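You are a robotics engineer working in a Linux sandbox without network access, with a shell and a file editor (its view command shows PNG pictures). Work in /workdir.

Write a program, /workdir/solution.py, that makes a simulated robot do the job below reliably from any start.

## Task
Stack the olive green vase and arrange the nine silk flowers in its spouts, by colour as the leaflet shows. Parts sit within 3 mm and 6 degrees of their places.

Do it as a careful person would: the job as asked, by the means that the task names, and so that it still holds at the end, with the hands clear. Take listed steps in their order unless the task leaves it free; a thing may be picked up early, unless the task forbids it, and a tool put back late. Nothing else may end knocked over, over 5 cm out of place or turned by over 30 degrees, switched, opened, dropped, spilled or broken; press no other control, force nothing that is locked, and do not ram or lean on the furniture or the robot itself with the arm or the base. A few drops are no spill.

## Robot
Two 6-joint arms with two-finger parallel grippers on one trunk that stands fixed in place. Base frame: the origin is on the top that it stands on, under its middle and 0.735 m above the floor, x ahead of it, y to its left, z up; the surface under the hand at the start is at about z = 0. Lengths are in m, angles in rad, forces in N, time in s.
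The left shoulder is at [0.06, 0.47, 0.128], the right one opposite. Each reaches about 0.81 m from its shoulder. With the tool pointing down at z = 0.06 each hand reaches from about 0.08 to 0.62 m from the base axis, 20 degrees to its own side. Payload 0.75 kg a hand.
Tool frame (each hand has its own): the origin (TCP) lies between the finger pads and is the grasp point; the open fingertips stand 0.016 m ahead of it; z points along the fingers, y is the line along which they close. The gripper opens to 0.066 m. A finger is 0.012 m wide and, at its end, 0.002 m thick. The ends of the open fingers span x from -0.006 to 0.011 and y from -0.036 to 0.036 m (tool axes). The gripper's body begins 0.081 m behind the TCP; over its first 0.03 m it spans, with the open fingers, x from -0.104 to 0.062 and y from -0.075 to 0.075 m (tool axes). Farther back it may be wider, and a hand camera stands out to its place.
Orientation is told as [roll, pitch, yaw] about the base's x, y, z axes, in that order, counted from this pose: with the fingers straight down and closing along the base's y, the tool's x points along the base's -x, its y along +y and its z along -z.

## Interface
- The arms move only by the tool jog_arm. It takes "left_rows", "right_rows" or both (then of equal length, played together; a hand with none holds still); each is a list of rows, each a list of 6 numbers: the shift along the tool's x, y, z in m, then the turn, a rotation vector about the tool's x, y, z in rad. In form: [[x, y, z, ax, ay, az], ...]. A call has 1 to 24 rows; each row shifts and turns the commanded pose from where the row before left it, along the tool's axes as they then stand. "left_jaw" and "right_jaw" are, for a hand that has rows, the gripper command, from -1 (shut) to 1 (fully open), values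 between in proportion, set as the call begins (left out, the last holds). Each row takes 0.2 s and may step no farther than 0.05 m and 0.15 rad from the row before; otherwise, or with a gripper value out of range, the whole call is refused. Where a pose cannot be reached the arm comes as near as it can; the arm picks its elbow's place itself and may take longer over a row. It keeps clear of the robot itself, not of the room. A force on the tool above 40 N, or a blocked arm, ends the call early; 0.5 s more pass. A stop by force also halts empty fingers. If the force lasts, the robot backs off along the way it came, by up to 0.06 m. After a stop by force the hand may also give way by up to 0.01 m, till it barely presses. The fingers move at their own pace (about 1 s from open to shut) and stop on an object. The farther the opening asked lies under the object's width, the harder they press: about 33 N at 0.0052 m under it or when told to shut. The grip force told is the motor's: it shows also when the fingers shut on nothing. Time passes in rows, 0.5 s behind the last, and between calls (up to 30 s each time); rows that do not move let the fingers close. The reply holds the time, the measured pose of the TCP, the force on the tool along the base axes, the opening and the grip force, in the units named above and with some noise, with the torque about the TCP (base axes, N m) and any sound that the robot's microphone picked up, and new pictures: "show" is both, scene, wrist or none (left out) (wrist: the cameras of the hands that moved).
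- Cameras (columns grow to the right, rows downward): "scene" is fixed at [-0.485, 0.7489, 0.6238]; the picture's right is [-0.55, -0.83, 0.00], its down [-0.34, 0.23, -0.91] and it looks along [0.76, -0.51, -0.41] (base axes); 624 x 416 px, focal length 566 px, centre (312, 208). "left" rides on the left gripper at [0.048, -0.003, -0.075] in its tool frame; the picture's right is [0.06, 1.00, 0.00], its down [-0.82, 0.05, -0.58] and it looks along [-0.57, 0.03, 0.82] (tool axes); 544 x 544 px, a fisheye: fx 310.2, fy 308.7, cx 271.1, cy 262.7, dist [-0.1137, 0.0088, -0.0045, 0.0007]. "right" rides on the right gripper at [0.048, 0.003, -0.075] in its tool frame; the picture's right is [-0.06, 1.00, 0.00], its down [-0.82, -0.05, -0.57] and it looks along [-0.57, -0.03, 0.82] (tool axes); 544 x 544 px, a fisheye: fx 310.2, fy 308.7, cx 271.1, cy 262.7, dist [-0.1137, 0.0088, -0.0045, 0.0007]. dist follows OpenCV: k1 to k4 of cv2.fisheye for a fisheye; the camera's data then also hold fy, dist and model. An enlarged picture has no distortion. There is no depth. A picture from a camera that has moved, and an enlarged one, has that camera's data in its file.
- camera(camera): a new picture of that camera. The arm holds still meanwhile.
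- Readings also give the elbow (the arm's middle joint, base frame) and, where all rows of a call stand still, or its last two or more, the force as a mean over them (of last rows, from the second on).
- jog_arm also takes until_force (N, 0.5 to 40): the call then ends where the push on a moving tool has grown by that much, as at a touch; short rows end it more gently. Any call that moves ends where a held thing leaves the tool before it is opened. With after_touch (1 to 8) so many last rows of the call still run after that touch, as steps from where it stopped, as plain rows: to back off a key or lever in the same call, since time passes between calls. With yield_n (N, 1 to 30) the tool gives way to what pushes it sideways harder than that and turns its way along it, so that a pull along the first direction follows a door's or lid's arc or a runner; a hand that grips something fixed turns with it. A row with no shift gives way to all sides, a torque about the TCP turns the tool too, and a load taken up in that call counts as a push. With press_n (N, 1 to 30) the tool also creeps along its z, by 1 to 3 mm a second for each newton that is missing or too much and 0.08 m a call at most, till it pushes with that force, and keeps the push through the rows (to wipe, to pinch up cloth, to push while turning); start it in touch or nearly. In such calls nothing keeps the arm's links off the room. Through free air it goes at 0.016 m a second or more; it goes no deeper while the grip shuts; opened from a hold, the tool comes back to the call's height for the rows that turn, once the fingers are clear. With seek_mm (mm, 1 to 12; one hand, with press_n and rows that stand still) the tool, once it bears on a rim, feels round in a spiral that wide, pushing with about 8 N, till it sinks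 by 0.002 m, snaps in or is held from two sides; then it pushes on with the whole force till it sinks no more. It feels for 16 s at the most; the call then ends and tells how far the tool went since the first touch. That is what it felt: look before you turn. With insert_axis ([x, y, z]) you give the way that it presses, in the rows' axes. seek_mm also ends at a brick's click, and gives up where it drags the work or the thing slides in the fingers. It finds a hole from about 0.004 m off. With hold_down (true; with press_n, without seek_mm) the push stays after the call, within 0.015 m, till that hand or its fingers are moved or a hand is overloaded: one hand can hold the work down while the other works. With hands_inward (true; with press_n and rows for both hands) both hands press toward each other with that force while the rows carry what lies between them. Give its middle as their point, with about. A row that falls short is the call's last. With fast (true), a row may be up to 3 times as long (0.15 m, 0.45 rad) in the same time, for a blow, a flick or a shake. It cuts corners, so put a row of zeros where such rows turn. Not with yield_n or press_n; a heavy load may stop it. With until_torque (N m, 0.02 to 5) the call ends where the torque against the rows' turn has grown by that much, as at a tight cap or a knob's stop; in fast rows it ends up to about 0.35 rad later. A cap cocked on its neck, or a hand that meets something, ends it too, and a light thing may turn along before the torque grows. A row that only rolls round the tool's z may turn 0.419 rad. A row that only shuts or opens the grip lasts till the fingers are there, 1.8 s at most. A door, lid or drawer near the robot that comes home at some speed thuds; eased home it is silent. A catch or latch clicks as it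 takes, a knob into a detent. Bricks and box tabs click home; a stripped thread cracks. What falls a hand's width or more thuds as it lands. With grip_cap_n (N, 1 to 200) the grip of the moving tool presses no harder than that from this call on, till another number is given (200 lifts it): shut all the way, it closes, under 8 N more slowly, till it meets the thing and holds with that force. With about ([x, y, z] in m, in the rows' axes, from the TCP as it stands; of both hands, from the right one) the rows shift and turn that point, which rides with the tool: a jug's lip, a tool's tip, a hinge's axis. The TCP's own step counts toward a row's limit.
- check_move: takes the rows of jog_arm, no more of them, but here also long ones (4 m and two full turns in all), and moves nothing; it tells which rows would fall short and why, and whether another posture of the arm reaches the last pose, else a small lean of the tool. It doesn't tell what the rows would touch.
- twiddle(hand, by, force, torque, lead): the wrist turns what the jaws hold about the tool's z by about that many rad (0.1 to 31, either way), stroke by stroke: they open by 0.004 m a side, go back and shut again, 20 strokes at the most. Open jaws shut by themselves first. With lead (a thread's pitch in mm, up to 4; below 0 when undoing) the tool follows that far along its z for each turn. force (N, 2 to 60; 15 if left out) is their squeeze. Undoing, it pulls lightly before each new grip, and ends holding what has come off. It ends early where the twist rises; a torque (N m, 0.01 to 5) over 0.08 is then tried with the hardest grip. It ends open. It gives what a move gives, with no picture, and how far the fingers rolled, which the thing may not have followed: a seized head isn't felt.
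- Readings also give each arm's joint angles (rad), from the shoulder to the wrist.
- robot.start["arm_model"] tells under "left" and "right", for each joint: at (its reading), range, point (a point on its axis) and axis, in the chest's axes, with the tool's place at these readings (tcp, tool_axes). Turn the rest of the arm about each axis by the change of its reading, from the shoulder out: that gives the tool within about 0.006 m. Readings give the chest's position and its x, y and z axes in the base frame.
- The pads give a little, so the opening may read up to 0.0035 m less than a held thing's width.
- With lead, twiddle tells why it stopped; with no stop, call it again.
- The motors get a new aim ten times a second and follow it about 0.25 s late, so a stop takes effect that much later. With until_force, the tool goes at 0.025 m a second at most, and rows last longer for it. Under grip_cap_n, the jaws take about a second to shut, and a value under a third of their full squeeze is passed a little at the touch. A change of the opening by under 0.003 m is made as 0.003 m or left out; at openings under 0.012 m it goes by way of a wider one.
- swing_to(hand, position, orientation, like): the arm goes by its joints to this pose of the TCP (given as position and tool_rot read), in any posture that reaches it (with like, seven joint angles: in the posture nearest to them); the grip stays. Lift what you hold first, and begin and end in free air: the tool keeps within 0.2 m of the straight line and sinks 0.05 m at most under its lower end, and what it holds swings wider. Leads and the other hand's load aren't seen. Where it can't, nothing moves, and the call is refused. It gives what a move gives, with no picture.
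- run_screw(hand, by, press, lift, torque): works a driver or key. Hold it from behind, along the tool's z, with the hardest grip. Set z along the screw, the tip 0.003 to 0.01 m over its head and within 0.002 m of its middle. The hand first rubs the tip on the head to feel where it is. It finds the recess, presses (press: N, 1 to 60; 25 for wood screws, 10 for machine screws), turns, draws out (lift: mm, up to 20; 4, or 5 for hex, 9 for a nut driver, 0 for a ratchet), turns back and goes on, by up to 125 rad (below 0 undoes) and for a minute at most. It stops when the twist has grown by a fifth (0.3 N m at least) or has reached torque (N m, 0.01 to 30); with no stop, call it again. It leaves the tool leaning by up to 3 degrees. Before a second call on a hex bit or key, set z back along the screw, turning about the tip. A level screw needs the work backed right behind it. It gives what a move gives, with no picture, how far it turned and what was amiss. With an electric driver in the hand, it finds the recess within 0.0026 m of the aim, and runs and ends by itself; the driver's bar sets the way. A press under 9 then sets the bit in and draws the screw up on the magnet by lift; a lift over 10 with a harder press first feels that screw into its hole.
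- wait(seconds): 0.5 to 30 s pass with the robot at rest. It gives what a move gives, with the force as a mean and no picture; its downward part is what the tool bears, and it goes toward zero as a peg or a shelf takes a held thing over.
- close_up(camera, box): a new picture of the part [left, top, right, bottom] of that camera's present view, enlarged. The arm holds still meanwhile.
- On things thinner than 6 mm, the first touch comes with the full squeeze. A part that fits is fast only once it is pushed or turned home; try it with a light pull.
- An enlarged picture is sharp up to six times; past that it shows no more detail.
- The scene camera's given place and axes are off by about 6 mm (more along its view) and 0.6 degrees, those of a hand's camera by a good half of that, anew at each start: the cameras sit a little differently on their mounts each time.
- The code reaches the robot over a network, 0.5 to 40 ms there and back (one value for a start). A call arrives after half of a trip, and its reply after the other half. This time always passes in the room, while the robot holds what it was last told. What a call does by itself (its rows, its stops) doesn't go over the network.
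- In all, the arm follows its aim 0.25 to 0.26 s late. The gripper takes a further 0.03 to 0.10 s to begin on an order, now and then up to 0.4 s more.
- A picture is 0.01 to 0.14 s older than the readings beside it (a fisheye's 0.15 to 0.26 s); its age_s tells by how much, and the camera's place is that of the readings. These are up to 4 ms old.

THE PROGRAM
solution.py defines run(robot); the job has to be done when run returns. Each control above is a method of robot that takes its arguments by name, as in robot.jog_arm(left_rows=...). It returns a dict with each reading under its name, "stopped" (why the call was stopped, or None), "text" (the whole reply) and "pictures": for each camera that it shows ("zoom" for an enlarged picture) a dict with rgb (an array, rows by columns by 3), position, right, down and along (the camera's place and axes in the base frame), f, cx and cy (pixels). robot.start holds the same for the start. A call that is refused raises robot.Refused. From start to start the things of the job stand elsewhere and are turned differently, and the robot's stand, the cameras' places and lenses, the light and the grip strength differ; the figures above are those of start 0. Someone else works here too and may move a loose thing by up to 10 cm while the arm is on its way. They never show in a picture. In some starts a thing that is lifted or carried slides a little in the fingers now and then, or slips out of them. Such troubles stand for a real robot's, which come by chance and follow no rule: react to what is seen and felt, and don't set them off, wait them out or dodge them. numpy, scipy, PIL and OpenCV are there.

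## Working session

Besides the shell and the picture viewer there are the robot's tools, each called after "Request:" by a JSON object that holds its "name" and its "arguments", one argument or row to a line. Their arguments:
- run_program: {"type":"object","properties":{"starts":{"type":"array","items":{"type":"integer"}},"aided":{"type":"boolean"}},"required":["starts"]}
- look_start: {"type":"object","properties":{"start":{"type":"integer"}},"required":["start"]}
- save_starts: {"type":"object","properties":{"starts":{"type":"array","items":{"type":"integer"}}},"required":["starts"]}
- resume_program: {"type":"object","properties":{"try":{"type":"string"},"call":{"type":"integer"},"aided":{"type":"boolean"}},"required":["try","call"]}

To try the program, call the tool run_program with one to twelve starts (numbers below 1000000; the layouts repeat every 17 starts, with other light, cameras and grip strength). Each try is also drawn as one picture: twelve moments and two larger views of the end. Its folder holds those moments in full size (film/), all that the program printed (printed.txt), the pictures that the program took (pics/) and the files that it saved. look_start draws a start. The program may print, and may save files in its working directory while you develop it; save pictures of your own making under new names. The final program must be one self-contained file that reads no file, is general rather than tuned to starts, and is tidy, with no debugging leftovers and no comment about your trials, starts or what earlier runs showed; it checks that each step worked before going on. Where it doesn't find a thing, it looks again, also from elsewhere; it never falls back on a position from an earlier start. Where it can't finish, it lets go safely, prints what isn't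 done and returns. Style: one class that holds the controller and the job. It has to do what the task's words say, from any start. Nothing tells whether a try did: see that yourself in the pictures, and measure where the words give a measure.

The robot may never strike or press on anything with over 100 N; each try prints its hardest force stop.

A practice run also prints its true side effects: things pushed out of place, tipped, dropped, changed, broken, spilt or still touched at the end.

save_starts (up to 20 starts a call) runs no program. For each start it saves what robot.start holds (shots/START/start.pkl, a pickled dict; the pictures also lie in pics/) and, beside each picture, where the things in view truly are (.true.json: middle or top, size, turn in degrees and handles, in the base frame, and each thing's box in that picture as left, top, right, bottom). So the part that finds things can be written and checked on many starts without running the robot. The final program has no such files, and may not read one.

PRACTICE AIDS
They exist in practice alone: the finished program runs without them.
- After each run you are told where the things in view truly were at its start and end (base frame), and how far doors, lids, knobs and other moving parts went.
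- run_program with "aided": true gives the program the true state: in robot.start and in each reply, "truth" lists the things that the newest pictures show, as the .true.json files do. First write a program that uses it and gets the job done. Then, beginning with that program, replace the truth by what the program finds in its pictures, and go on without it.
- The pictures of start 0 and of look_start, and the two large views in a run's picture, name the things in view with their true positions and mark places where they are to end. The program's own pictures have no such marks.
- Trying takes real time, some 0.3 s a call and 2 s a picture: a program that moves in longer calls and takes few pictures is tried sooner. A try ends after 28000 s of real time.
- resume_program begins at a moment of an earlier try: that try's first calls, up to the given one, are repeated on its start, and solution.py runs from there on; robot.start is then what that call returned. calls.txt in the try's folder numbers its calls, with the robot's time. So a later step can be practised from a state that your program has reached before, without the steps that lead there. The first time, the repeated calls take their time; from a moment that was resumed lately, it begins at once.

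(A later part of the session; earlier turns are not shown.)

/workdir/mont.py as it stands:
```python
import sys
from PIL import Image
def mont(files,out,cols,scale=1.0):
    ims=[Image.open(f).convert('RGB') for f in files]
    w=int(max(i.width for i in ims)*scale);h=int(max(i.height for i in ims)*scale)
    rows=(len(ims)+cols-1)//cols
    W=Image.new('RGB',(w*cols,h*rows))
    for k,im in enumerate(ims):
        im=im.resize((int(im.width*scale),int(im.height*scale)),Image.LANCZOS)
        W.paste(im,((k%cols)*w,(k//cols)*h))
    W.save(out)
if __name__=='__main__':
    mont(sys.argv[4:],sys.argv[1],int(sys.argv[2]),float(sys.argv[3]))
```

Request:
{"name": "run_program", "arguments": {
  "starts": [1,6]
}}

```text
start 1: the program ran to its end; ended at 217 s after 85 calls; force stops 0; side effects: none; picture: runs/008_start1/film.png
truly, at the start (base frame, m): vase tier middle [0.186, 0.137, 0.057], turned -78.0 degrees; vase neck middle [0.254, -0.206, 0.047], turned -78.0 degrees; silk marigold middle [0.344, 0.309, 0.067], turned -78.0 degrees; silk marigold middle [0.362, -0.229, 0.067], turned -78.0 degrees; silk marigold middle [0.292, -0.336, 0.067], turned -78.0 degrees; silk marigold middle [0.281, 0.198, 0.067], turned -78.0 degrees; silk daisy middle [0.458, -0.301, 0.067], turned -78.0 degrees; silk daisy middle [0.158, 0.269, 0.067], turned -78.0 degrees; silk daisy middle [0.251, 0.289, 0.067], turned -78.0 degrees; silk daisy middle [0.458, -0.205, 0.067], turned -78.0 degrees; silk marigold middle [0.373, 0.218, 0.067], turned -78.0 degrees; spouted vase middle [0.252, -0.028, 0.059], turned -78.0 degrees; flower kit board middle [0.335, -0.01, 0.02], turned -78.0 degrees; leaflet middle [0.589, 0.444, 0.133], turned -87.0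 degrees
truly, at the end (base frame, m): vase tier middle [0.186, 0.137, 0.057], turned -78.0 degrees; vase neck middle [0.254, -0.206, 0.047], turned -78.0 degrees; silk marigold middle [0.344, 0.309, 0.067], turned -78.0 degrees; silk marigold middle [0.362, -0.229, 0.067], turned -78.0 degrees; silk marigold middle [0.292, -0.336, 0.067], turned -78.0 degrees; silk marigold middle [0.281, 0.198, 0.067], turned -78.0 degrees; silk daisy middle [0.458, -0.301, 0.067], turned -78.0 degrees; silk daisy middle [0.158, 0.269, 0.067], turned -78.0 degrees; silk daisy middle [0.251, 0.289, 0.067], turned -78.0 degrees; silk daisy middle [0.458, -0.205, 0.067], turned -78.0 degrees; silk marigold middle [0.373, 0.218, 0.067], turned -78.0 degrees; spouted vase middle [0.252, -0.028, 0.059], turned -78.0 degrees; flower kit board middle [0.335, -0.01, 0.02], turned -78.0 degrees; leaflet middle [0.589, 0.444, 0.133], turned -87.0 degrees

start 6: the program ran to its end; ended at 214 s after 86 calls; force stops 0; side effects: none; picture: runs/008_start6/film.png
truly, at the start (base frame, m): vase tier middle [0.186, 0.137, 0.057], turned -78.0 degrees; vase neck middle [0.254, -0.206, 0.047], turned -78.0 degrees; silk marigold middle [0.344, 0.309, 0.067], turned -78.0 degrees; silk marigold middle [0.362, -0.229, 0.067], turned -78.0 degrees; silk marigold middle [0.292, -0.336, 0.067], turned -78.0 degrees; silk marigold middle [0.281, 0.198, 0.067], turned -78.0 degrees; silk daisy middle [0.458, -0.301, 0.067], turned -78.0 degrees; silk daisy middle [0.158, 0.269, 0.067], turned -78.0 degrees; silk daisy middle [0.251, 0.289, 0.067], turned -78.0 degrees; silk daisy middle [0.458, -0.205, 0.067], turned -78.0 degrees; silk marigold middle [0.373, 0.218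, 0.067], turned -78.0 degrees; spouted vase middle [0.252, -0.028, 0.059], turned -78.0 degrees; flower kit board middle [0.335, -0.01, 0.02], turned -78.0 degrees; leaflet middle [0.558, 0.421, 0.133], turned -82.0 degrees
truly, at the end (base frame, m): vase tier middle [0.186, 0.137, 0.057], turned -78.0 degrees; vase neck middle [0.254, -0.206, 0.047], turned -78.0 degrees; silk marigold middle [0.344, 0.309, 0.067], turned -78.0 degrees; silk marigold middle [0.362, -0.229, 0.067], turned -78.0 degrees; silk marigold middle [0.292, -0.336, 0.067], turned -78.0 degrees; silk marigold middle [0.281, 0.198, 0.067], turned -78.0 degrees; silk daisy middle [0.458, -0.301, 0.067], turned -78.0 degrees; silk daisy middle [0.158, 0.269, 0.067], turned -78.0 degrees; silk daisy middle [0.251, 0.289, 0.067], turned -78.0 degrees; silk daisy middle [0.458, -0.205, 0.067], turned -78.0 degrees; silk marigold middle [0.373, 0.218, 0.067], turned -78.0 degrees; spouted vase middle [0.252, -0.028, 0.059], turned -78.0 degrees; flower kit board middle [0.335, -0.01, 0.02], turned -78.0 degrees; leaflet middle [0.558, 0.421, 0.133], turned -82.0 degrees
```

```bash
cd /workdir; for r in runs/008*; do grep -v move $r/log.txt; grep move $r/log.txt | tail -3; done; python3 mont.py /tmp/m.png 5 0.7 $(ls runs/008_start6/v/*.jpg | tail -n 15)
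```

```text
  28   74s CAL left [-0.6 -0.1  0.1  2.6  0.1  2.4] [ 46.5   0.  -71.9] 0.9
  28   74s CAL right [ 0.4  0.3 -0.2 -0.2 -0.3 -0.8] [ 46.1  -0.1 -67.8] 0.96
  85  224s THING vase base  [250.1 -28.2  10. ] yaw 12.2 tilt 0.0
  85  224s THING vase tier  [184.9 136.3  10. ] yaw 11.8 tilt 0.0
  85  224s THING vase neck  [ 254.4 -204.8   10. ] yaw 0.0 tilt 0.0
  85  224s THING flower white [298.  199.8  10. ] yaw 61.5 tilt 0.0
  85  224s THING flower orange [342.3 306.3  10. ] yaw 13.4 tilt 0.0
  85  224s THING flower orange [371.9 216.   10. ] yaw 13.2 tilt 0.0
  85  224s THING flower orange [ 290.8 -319.3   10. ] yaw 0.9 tilt 0.0
  85  224s THING flower yellow [ 357.  -213.2   10. ] yaw 15.2 tilt 0.0
  85  224s THING flower white [ 454.7 -200.8   10. ] yaw 62.3 tilt 0.0
  81  213s   move l 17 d138 err [ 0.2 -0.8 -0.1] dq [ -149.2   540.8  -279.3   367.5    -5.5 -1250.1] qerr [-1.2 -5.6  6.8  2.2 -4.8 -5.4] F [-4.7, 2.5, -1.9] o66.0
  83  218s   move l 17 d137 err [ 2.4 -0.2 -0.2] dq [ 146.  -527.3  266.8 -365.5    5.3 1251.9] qerr [ 0.3 -8.6  7.4 -0.   0.1 -0.4] F [3.0, -2.7, 3.8] o66.0
  84  222s   move r 17 d134 err [1.  1.1 1.3] dq [ -144.    538.   -290.    358.5    17.1 -1249.5] qerr [ 1.   2.3  1.6 -2.3  5.6  2.1] F [-5.6, -2.8, -4.5] o66.0
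  29   74s CAL left [-0.3  0.4  0.   1.3  2.  -3. ] [ 48.9  -3.  -72.8] 0.97
  29   74s CAL right [ 1.8  0.8 -0.4 -3.7  0.5 -0.7] [ 46.7   5.3 -72.1] 0.91
  86  217s THING vase base  [245.2 -28.2  10. ] yaw 12.6 tilt 0.0
  86  217s THING vase tier  [181.  137.1  10. ] yaw 11.1 tilt 0.0
  86  217s THING vase neck  [200.3  13.6  10. ] yaw 0.0 tilt 0.0
  86  217s THING flower yellow [ 354.2 -211.7   10. ] yaw 14.9 tilt 0.0
  86  217s THING flower orange [366. 218.  10.] yaw 14.1 tilt 0.0
  86  217s THING flower orange [330.2 303.5  10. ] yaw 31.6 tilt 0.0
  86  217s THING flower yellow [273.6 198.5  10. ] yaw 15.1 tilt 0.0
  86  217s THING flower orange [ 288.3 -334.3   10. ] yaw 13.4 tilt 0.0
  82  206s   move l 17 d143 err [-0.5  0.9  0.4] dq [ -143.9   555.3  -292.6   364.8    -3.9 -1246. ] qerr [-0.  -0.   1.6  2.1 -6.8 -1.5] F [-4.4, 2.3, -3.8] o65.9
  84  211s   move l 17 d141 err [ 1.9 -1.1  0.9] dq [ 141.3 -544.6  284.9 -365.4    8.  1244.6] qerr [-0.5 -5.8  8.4  5.5 -2.3 -5.6] F [3.1, -1.6, 3.6] o65.9
  85  215s   move r 17 d143 err [ 0.3 -2.   0.2] dq [ -149.6   552.9  -295.3   364.2    -0.9 -1254.6] qerr [-2.8  5.3 -4.4  1.3 -1.1 -3.6] F [-5.5, -2.1, -2.5] o65.9
```

View /tmp/m.png

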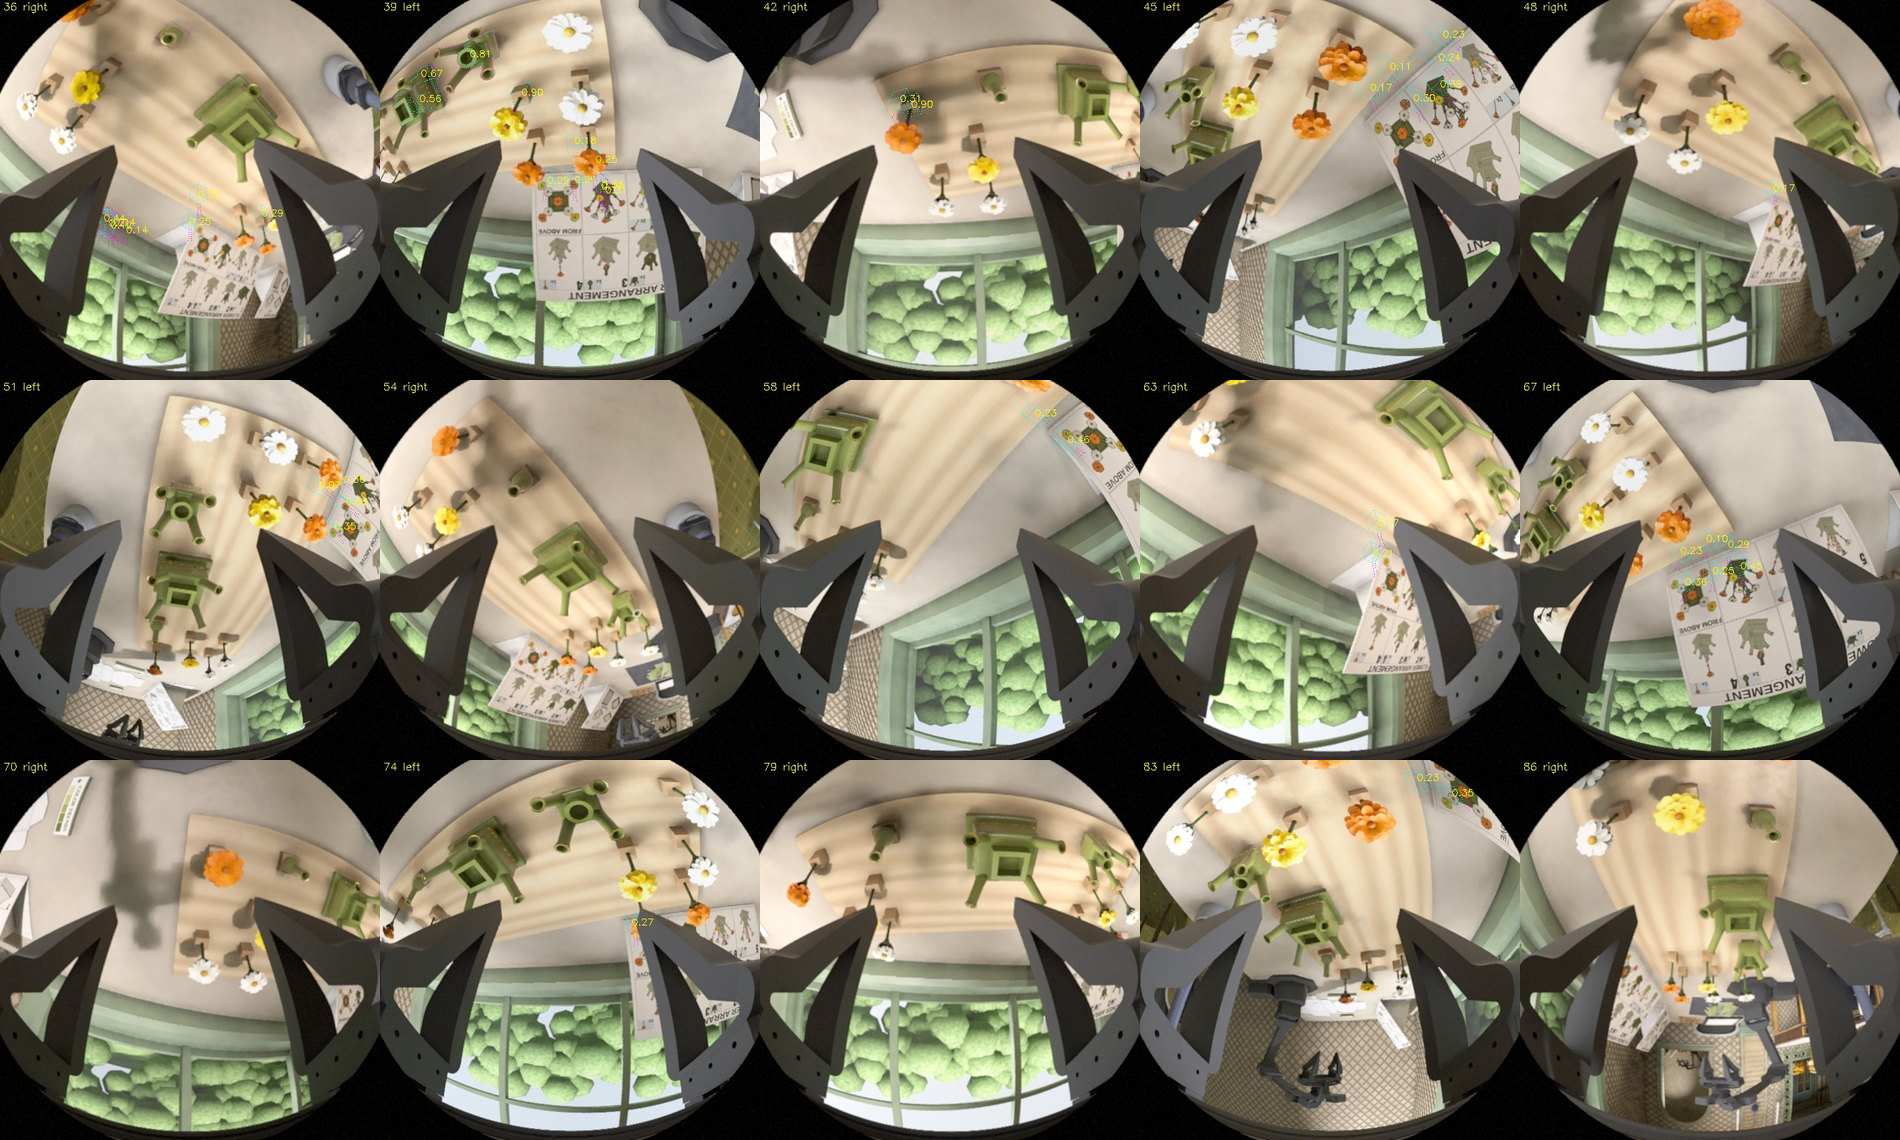

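```bash
cd /workdir && cat mk.sh && wc -l src/* dev/*.py && cat src/a_geom.py src/b_shape.py
```

```text
#!/bin/bash
# mk.sh [dev tail]: builds solution.py
cd /workdir
if [ -n "$1" ]; then cat src/[a-y]_*.py dev/hooks.py dev/$1 > solution.py; else cat src/[a-z]_*.py > solution.py; fi
python3 -m py_compile solution.py && date
   65 src/a_geom.py
   80 src/b_shape.py
  168 src/c_parts.py
  288 src/d_vision.py
  249 src/e_ctrl.py
  168 src/f_see.py
   80 dev/base.py
   72 dev/dims.py
   26 dev/e1.py
   21 dev/e2.py
   34 dev/e3.py
   18 dev/e4.py
   57 dev/hooks.py
   17 dev/plot.py
    9 dev/t1.py
 1352 total
from types import SimpleNamespace as Record

import cv2
import numpy as np
from scipy.optimize import least_squares, linear_sum_assignment
from scipy.spatial.transform import Rotation

MM = 1e-3
DEG = np.pi / 180
UP = np.array([0.0, 0.0, 1.0])


# ---------------------------------------------------------------- rigid motions

def unit(v):
    v = np.asarray(v, float)
    return v / (np.linalg.norm(v, axis=-1, keepdims=True) + 1e-15)


def length(v):
    return np.linalg.norm(v, axis=-1)


def turn(vector):
    """The rotation matrix of a rotation vector."""
    return cv2.Rodrigues(np.asarray(vector, float))[0]


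def turn_vector(matrix):
    return Rotation.from_matrix(matrix).as_rotvec()


def pose(position=(0, 0, 0), axes=np.eye(3)):
    out = np.eye(4)
    out[:3, :3], out[:3, 3] = axes, position
    return out


def inverse(frame):
    return pose(-frame[:3, :3].T @ frame[:3, 3], frame[:3, :3].T)


def carry(frame, points):
    """Points given in a frame, told in that frame's parent."""
    return np.asarray(points, float) @ frame[:3, :3].T + frame[:3, 3]


def axes_along(z, x_hint):
    z = unit(z)
    x = unit(np.asarray(x_hint, float) - z * np.dot(x_hint, z))
    return np.stack([x, np.cross(z, x), z], axis=1)


def nudge(frame, twist):
    """A frame shifted and turned along its own axes."""
    return frame @ pose(twist[:3], turn(twist[3:]))


def twist_between(start, end):
    step = inverse(start) @ end
    return np.r_[step[:3, 3], turn_vector(step[:3, :3])]


def shifted(frame, shift):
    return pose(frame[:3, 3] + shift, frame[:3, :3])


# ---------------------------------------------------------------- shapes of the parts

def lathe(profile, sides=20):
    """The rings of a round convex body from (height, radius) pairs in mm."""
    angle = np.arange(sides) * 2 * np.pi / sides
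    return np.array([np.c_[r * np.cos(angle), r * np.sin(angle), np.full(sides, z)]
                     for z, r in profile]) * MM


def block(half, low, high, round_by=0.0):
    """The rings of a square block with rounded edges, in mm."""
    signs = np.array([[1, 1], [-1, 1], [-1, -1], [1, -1]], float)
    if not round_by:
        return np.array([np.c_[signs * half, np.full(4, z)] for z in (low, high)]) * MM
    angle = (np.arange(4)[:, None] * 90 + np.array([0, 30, 60, 90])).ravel() * DEG
    corners = np.repeat(signs, 4, axis=0) * (half - round_by)
    rings = []
    for lift in np.array([-80, -55, -28, -0.01, 0.01, 28, 55, 80]) * DEG:
        z = (high - round_by if lift > 0 else low + round_by) + round_by * np.sin(lift)
        reach = round_by * np.cos(lift) * np.c_[np.cos(angle), np.sin(angle)]
        rings.append(np.c_[corners + reach, np.full(16, z)])
    return np.array(rings) * MM


def shape(pieces):
    """A shape from (rings, kind) pieces, each of them convex.

    Kinds: 'green' and 'plain' bodies show outlines and creases, 'smooth' green ones only
    outlines along their length, 'open' ones go on past their first ring, 'mute' ones only
    hide what is behind them; 'mouth' and 'hole' are outlines drawn on a face, green or dark
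    inside.
    """
    points, edges, faces, normals, offsets, firsts, kinds, balls = [], [], [], [], [], [], [], []
    point_count = face_count = 0
    for rings, kind in pieces:
        m, n = rings.shape[:2]
        after = np.roll(rings, -1, axis=1)
        walls = np.cross(after[1:] - rings[:-1], rings[1:] - after[:-1]).reshape(-1, 3)
        caps = [np.cross(rings[k], after[k]).sum(0) * sign for k, sign in ((0, -1), (-1, 1))]
        facing = unit(np.vstack([walls, caps]))
        corners = rings.reshape(-1, 3)
        i, j = np.divmod(np.arange(m * n), n)
        below = np.where(i == 0, len(walls), (i - 1) * n + j)
        above = np.where(i == m - 1, len(walls) + 1, i * n + j)
        around = np.c_[i * n + j, i * n + (j + 1) % n, below, above]
        along = np.c_[i * n + j, (i + 1) * n + j, i * n + (j - 1) % n, i * n + j][:-n]
        chosen = {'mute': around[:0], 'smooth': along, 'mouth': around[-n:],
                  'hole': around[-n:], 'open': np.vstack([around[n:], along])}.get(kind, np.vstack([around, along]))
        points.append(corners)
        edges.append(chosen[:, :2] + point_count)
        faces.append(chosen[:, 2:] + face_count)
        kinds += [kind] * len(chosen)
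        normals.append(facing)
        offsets.append((facing @ corners.T).max(1))
        firsts.append(face_count)
        balls.append(np.r_[corners.mean(0), length(corners - corners.mean(0)).max()])
        point_count, face_count = point_count + len(corners), face_count + len(facing)
    return Record(points=np.vstack(points), edges=np.vstack(edges), faces=np.vstack(faces),
                  kinds=np.array(kinds), normals=np.vstack(normals), offsets=np.hstack(offsets),
                  firsts=np.r_[firsts, face_count], balls=np.array(balls))


def crosses(body, eye, ends):
    """For each end, whether the straight way to it from the eye passes through the body."""
    hit = np.zeros(len(ends), bool)
    way = ends - eye
    span = (way * way).sum(1) + 1e-12
    for k, ball in enumerate(body.balls):
        nearest = np.clip(way @ (ball[:3] - eye) / span, 0, 1)
        near = np.flatnonzero(~hit & (length(eye + nearest[:, None] * way - ball[:3]) < ball[3]))
        if len(near):
            part = slice(body.firsts[k], body.firsts[k + 1])
            rate = way[near] @ body.normals[part].T
            at = (body.offsets[part] - body.normals[part] @ eye) / np.where(rate == 0, 1e-15, rate)
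            enter = np.where(rate < 0, at, 0).max(1)
            leave = np.where(rate >= 0, at, 1).min(1)
            hit[near] = np.maximum(enter, 0) < np.minimum(leave, 1)
    return hit
```

```bash
cd /workdir && cat src/c_parts.py
```

```text
def spout_frames(reach, height, lean):
    """The four mouths of a part, with z pointing out of each; mm and degrees."""
    outs = [turn(UP * (45 + 90 * k) * DEG)[:, 0] for k in range(4)]
    return [pose((out * reach + UP * height) * MM,
                 axes_along(out * np.sin(lean * DEG) + UP * np.cos(lean * DEG), out))
            for out in outs]


def spout(mouth, size):
    pieces = [([(-size, 8.0), (-10, 6.7)], 'smooth'), ([(-10, 6.7), (-1.2, 8.7)], 'smooth'),
              ([(-1.2, 9.3), (-0.1, 9.3)], 'mute'), ([(-0.1, 7.35), (0, 7.35)], 'mouth')]
    return [(carry(mouth, lathe(profile)), kind) for profile, kind in pieces]


def placed(frame, pieces):
    return [(carry(frame, rings), kind) for rings, kind in pieces]


def beads(start, end, radius, count):
    """A row of balls (x, y, z, radius) that stands in for a thing when clearance is checked."""
    return np.c_[np.linspace(start, end, count), np.full(count, radius)] * MM


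def spout_beads(mouths):
    return np.vstack([beads(m[:3, 3] / MM - 2 * m[:3, 2], m[:3, 3] / MM - 42 * m[:3, 2], 10, 5)
                      for m in mouths])


def part(pieces, balls, **facts):
    return Record(pieces=pieces, shape=shape(pieces), balls=np.vstack(balls), **facts)


def fingers(opening, whole=False):
    """Both fingers in the tool's frame: their ends, or the whole of them."""
    root = (-56, -26.6, 22.7, 7.2, 36.8) if whole else (-20, -13.8, 16.05, 3.57, 18.5)
    pieces = []
    for side in (1, -1):
        rings = np.array([[[x1, y1, z], [x0, y1, z], [x0, y0, z], [x1, y0, z]]
                          for z, x0, x1, y0, y1 in (root, (16, -1.0, 9.4, -0.09, 0.2))]) * MM
        rings[..., 1] = side * (rings[..., 1] + opening / 2)
        pieces.append((rings[:, ::side], 'open'))
    return shape(pieces)


def hand_beads(opening):
    """Balls that cover the fingers, the rail, both camera brackets and the wrist."""
    half = opening / MM / 2
    rows = [beads((0, -62, -92), (0, 62, -92), 27, 6), beads((54, 0, -88), (54, 0, -88), 20, 1),
            beads((-90, 0, -112), (-50, 0, -122), 29, 2), beads((0, 0, -125), (0, 0, -205), 38, 3)]
    for side in (1, -1):
        for z, x0, x1, y, radius, count in ((12, 3.5, 3.5, 1.5, 5.5, 1), (3, -1, 7, 4, 5.5, 2),
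                                            (-8, -4, 8, 7, 7, 2), (-22, -7, 9, 11, 10, 2),
                                            (-40, -13, 14, 15, 14, 2), (-60, -14, 16, 17, 17, 2)):
            rows.append(beads((x0, side * (half + y), z), (x1, side * (half + y), z), radius, count))
    return np.vstack(rows)


BOARD_TOP = 10 * MM
BASE_MOUTHS = spout_frames(79.3, 93.3, 35.6)
TIER_MOUTHS = spout_frames(44.8, 91.2, 24.4)
NECK_MOUTH = pose(UP * 74 * MM)
TIER_SEAT = pose(UP * 57.1 * MM)    # the tier's foot in the base's frame
NECK_SEAT = pose(UP * 57.5 * MM)    # the neck's foot in the tier's frame

BASE = part([(block(53.4, 0, 13.4, 2.5), 'green'), (block(45.6, 12.8, 55.3, 7.5), 'green'),
             (block(46.1, 24.5, 26.3, 0.85), 'plain'), (block(25.6, 53, 70.9), 'green'),
             (block(17.3, 70.9, 70.95), 'hole')] + sum((spout(m, 55) for m in BASE_MOUTHS), []),
            [beads((x, -33, z), (x, 33, z), 25, 3) for x in (-33, 0, 33) for z in (10, 38)]
            + [beads((0, 0, 45), (0, 0, 45), 36, 1), spout_beads(BASE_MOUTHS)],
            name='vase base', middle=50 * MM, square=True)
TIER = part([(block(17, 0, 15), 'green'), (block(25.3, 13.7, 52.1, 3.4), 'green'),
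             (block(26.15, 22.25, 24.05, 0.85), 'plain'),
             (lathe([(50, 15.45), (71.65, 15.45)], 28), 'green'),
             (lathe([(71.65, 10.4), (71.7, 10.4)], 28), 'hole')]
            + sum((spout(m, 50) for m in TIER_MOUTHS), []),
            [beads((x, -12, z), (x, 12, z), 18, 2) for x in (-12, 12) for z in (17, 40)]
            + [beads((0, 0, 60), (0, 0, 60), 18, 1), spout_beads(TIER_MOUTHS)],
            name='vase tier', middle=50 * MM, square=True)
NECK = part([(lathe([(14.2, 16.27), (27.4, 16.27), (38.1, 8.0)], 28), 'green'),
             (lathe([(0, 10), (14.5, 10)], 28), 'green')] + spout(NECK_MOUTH, 42),
            [beads((0, 0, 10), (0, 0, 23), 17, 2), spout_beads([NECK_MOUTH])],
            name='vase neck', middle=35 * MM, square=False)
FLOWER = part([(lathe([(0, 2.0), (1, 2.75)]), 'green'), (lathe([(1, 2.75), (71, 2.75)]), 'smooth'),
               (lathe([(71, 2.75), (78, 5.85)]), 'smooth'),
               (lathe([(78, 5.9), (92, 15), (104, 22), (113, 17)], 12), 'mute')],
              [beads((0, 0, 3), (0, 0, 78), 5, 9), beads((0, 0, 103), (0, 0, 103), 23, 1)],
              name='flower', middle=60 * MM, square=False)
FLOWER_HOLDER = part([(block(13, 0, 30), 'plain')], [beads((0, 0, 8), (0, 0, 19), 18, 2)])
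NECK_HOLDER = part([(block(18.6, 0, 15), 'plain')], [beads((0, 0, 0), (0, 0, 0), 26, 1)])
HELD_FLOWER = shape(FLOWER.pieces + FLOWER_HOLDER.pieces)
HEAD_HEIGHT = 109 * MM
STAND = np.vstack([beads((0, 0, 25), (0, 0, 25), 62, 1), beads((0, 0, 80), (-200, 0, 600), 45, 12)])


# ---------------------------------------------------------------- arm kinematics

def chain_of(start, name):
    """An arm's axes, joint places and tool pose with all six joints at zero."""
    model = start['arm_model'][name]
    real = [k for k, (low, high) in enumerate(model['range']) if high > low]
    chest = pose(start['chest position'], np.array(start['chest axes']).T)
    tool = pose(model['tcp'], Rotation.from_matrix(np.array(model['tool_axes']).T).as_matrix())
    chain = Record(real=real, limits=np.array(model['range'])[real], tool=chest @ tool,
                   axes=unit(np.array(model['axis'])[real] @ chest[:3, :3].T),
                   points=carry(chest, np.array(model['point'])[real]))
    links = link_frames(chain, -np.array(model['at'])[real])
    chain.axes = np.einsum('kij,kj->ki', links[:, :3, :3], chain.axes)
    chain.points = np.array([carry(link, point) for link, point in zip(links, chain.points)])
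    chain.tool = links[5] @ chain.tool
    return chain


def link_frames(chain, angles):
    """How each link is moved from its zero place; angles may be a stack of postures."""
    angles = np.asarray(angles, float)
    out = np.zeros(angles.shape + (4, 4))
    spin = Rotation.from_rotvec((angles[..., None] * chain.axes).reshape(-1, 3)).as_matrix()
    out[..., :3, :3] = spin.reshape(angles.shape + (3, 3))
    out[..., :3, 3] = chain.points - np.einsum('...kij,kj->...ki', out[..., :3, :3], chain.points)
    out[..., 3, 3] = 1
    for k in range(1, 6):
        out[..., k, :, :] = out[..., k - 1, :, :] @ out[..., k, :, :]
    return out


def tool_at(chain, angles):
    return link_frames(chain, angles)[..., 5, :, :] @ chain.tool


def jacobian(chain, angles, point):
    """Rates of a point that rides with the tool, and of the tool's turn, in base axes."""
    links = link_frames(chain, angles)
    axes = np.einsum('kij,kj->ki', links[:, :3, :3], chain.axes)
    places = np.einsum('kij,kj->ki', links[:, :3, :3], chain.points) + links[:, :3, 3]
    return np.vstack([np.cross(axes, point - places).T, axes.T])


def angle_about(axis, start, end):
    start, end = start - axis * (axis @ start), end - axis * (axis @ end)
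    return np.arctan2(axis @ np.cross(start, end), start @ end)


def wrapped(angle):
    return (angle + np.pi) % (2 * np.pi) - np.pi


def solve_arm(chain, tool):
    """The elbow-up posture with a bent-down wrist that gives a tool pose, or None."""
    shoulder, elbow, wrist = chain.points[[1, 2, 4]]
    axes = chain.axes
    move = tool @ inverse(chain.tool)
    target = carry(move, wrist) - shoulder
    upper, fore = elbow - shoulder, wrist - elbow
    cosine = (target @ target - upper @ upper - fore @ fore) / (2 * length(upper) * length(fore))
    if abs(cosine) > 1:
        return None
    bent = wrapped(np.arccos(cosine) - angle_about(axes[2], upper, fore))
    swing = angle_about(axes[0], np.cross(axes[1], UP), target)
    lean = angle_about(axes[1], upper + turn(axes[2] * bent) @ fore,
                       turn(-axes[0] * swing) @ target)
    rest = (turn(axes[0] * swing) @ turn(axes[1] * lean) @ turn(axes[2] * bent)).T @ move[:3, :3]
    last = rest @ axes[5]
    roll = angle_about(axes[3], np.cross(axes[4], axes[3]), last)
    pitch = angle_about(axes[4], axes[5], turn(-axes[3] * roll) @ last)
    rest = (turn(axes[3] * roll) @ turn(axes[4] * pitch)).T @ rest
    return np.array([swing, lean, bent, roll, pitch, angle_about(axes[5], axes[4], rest @ axes[4])])
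```

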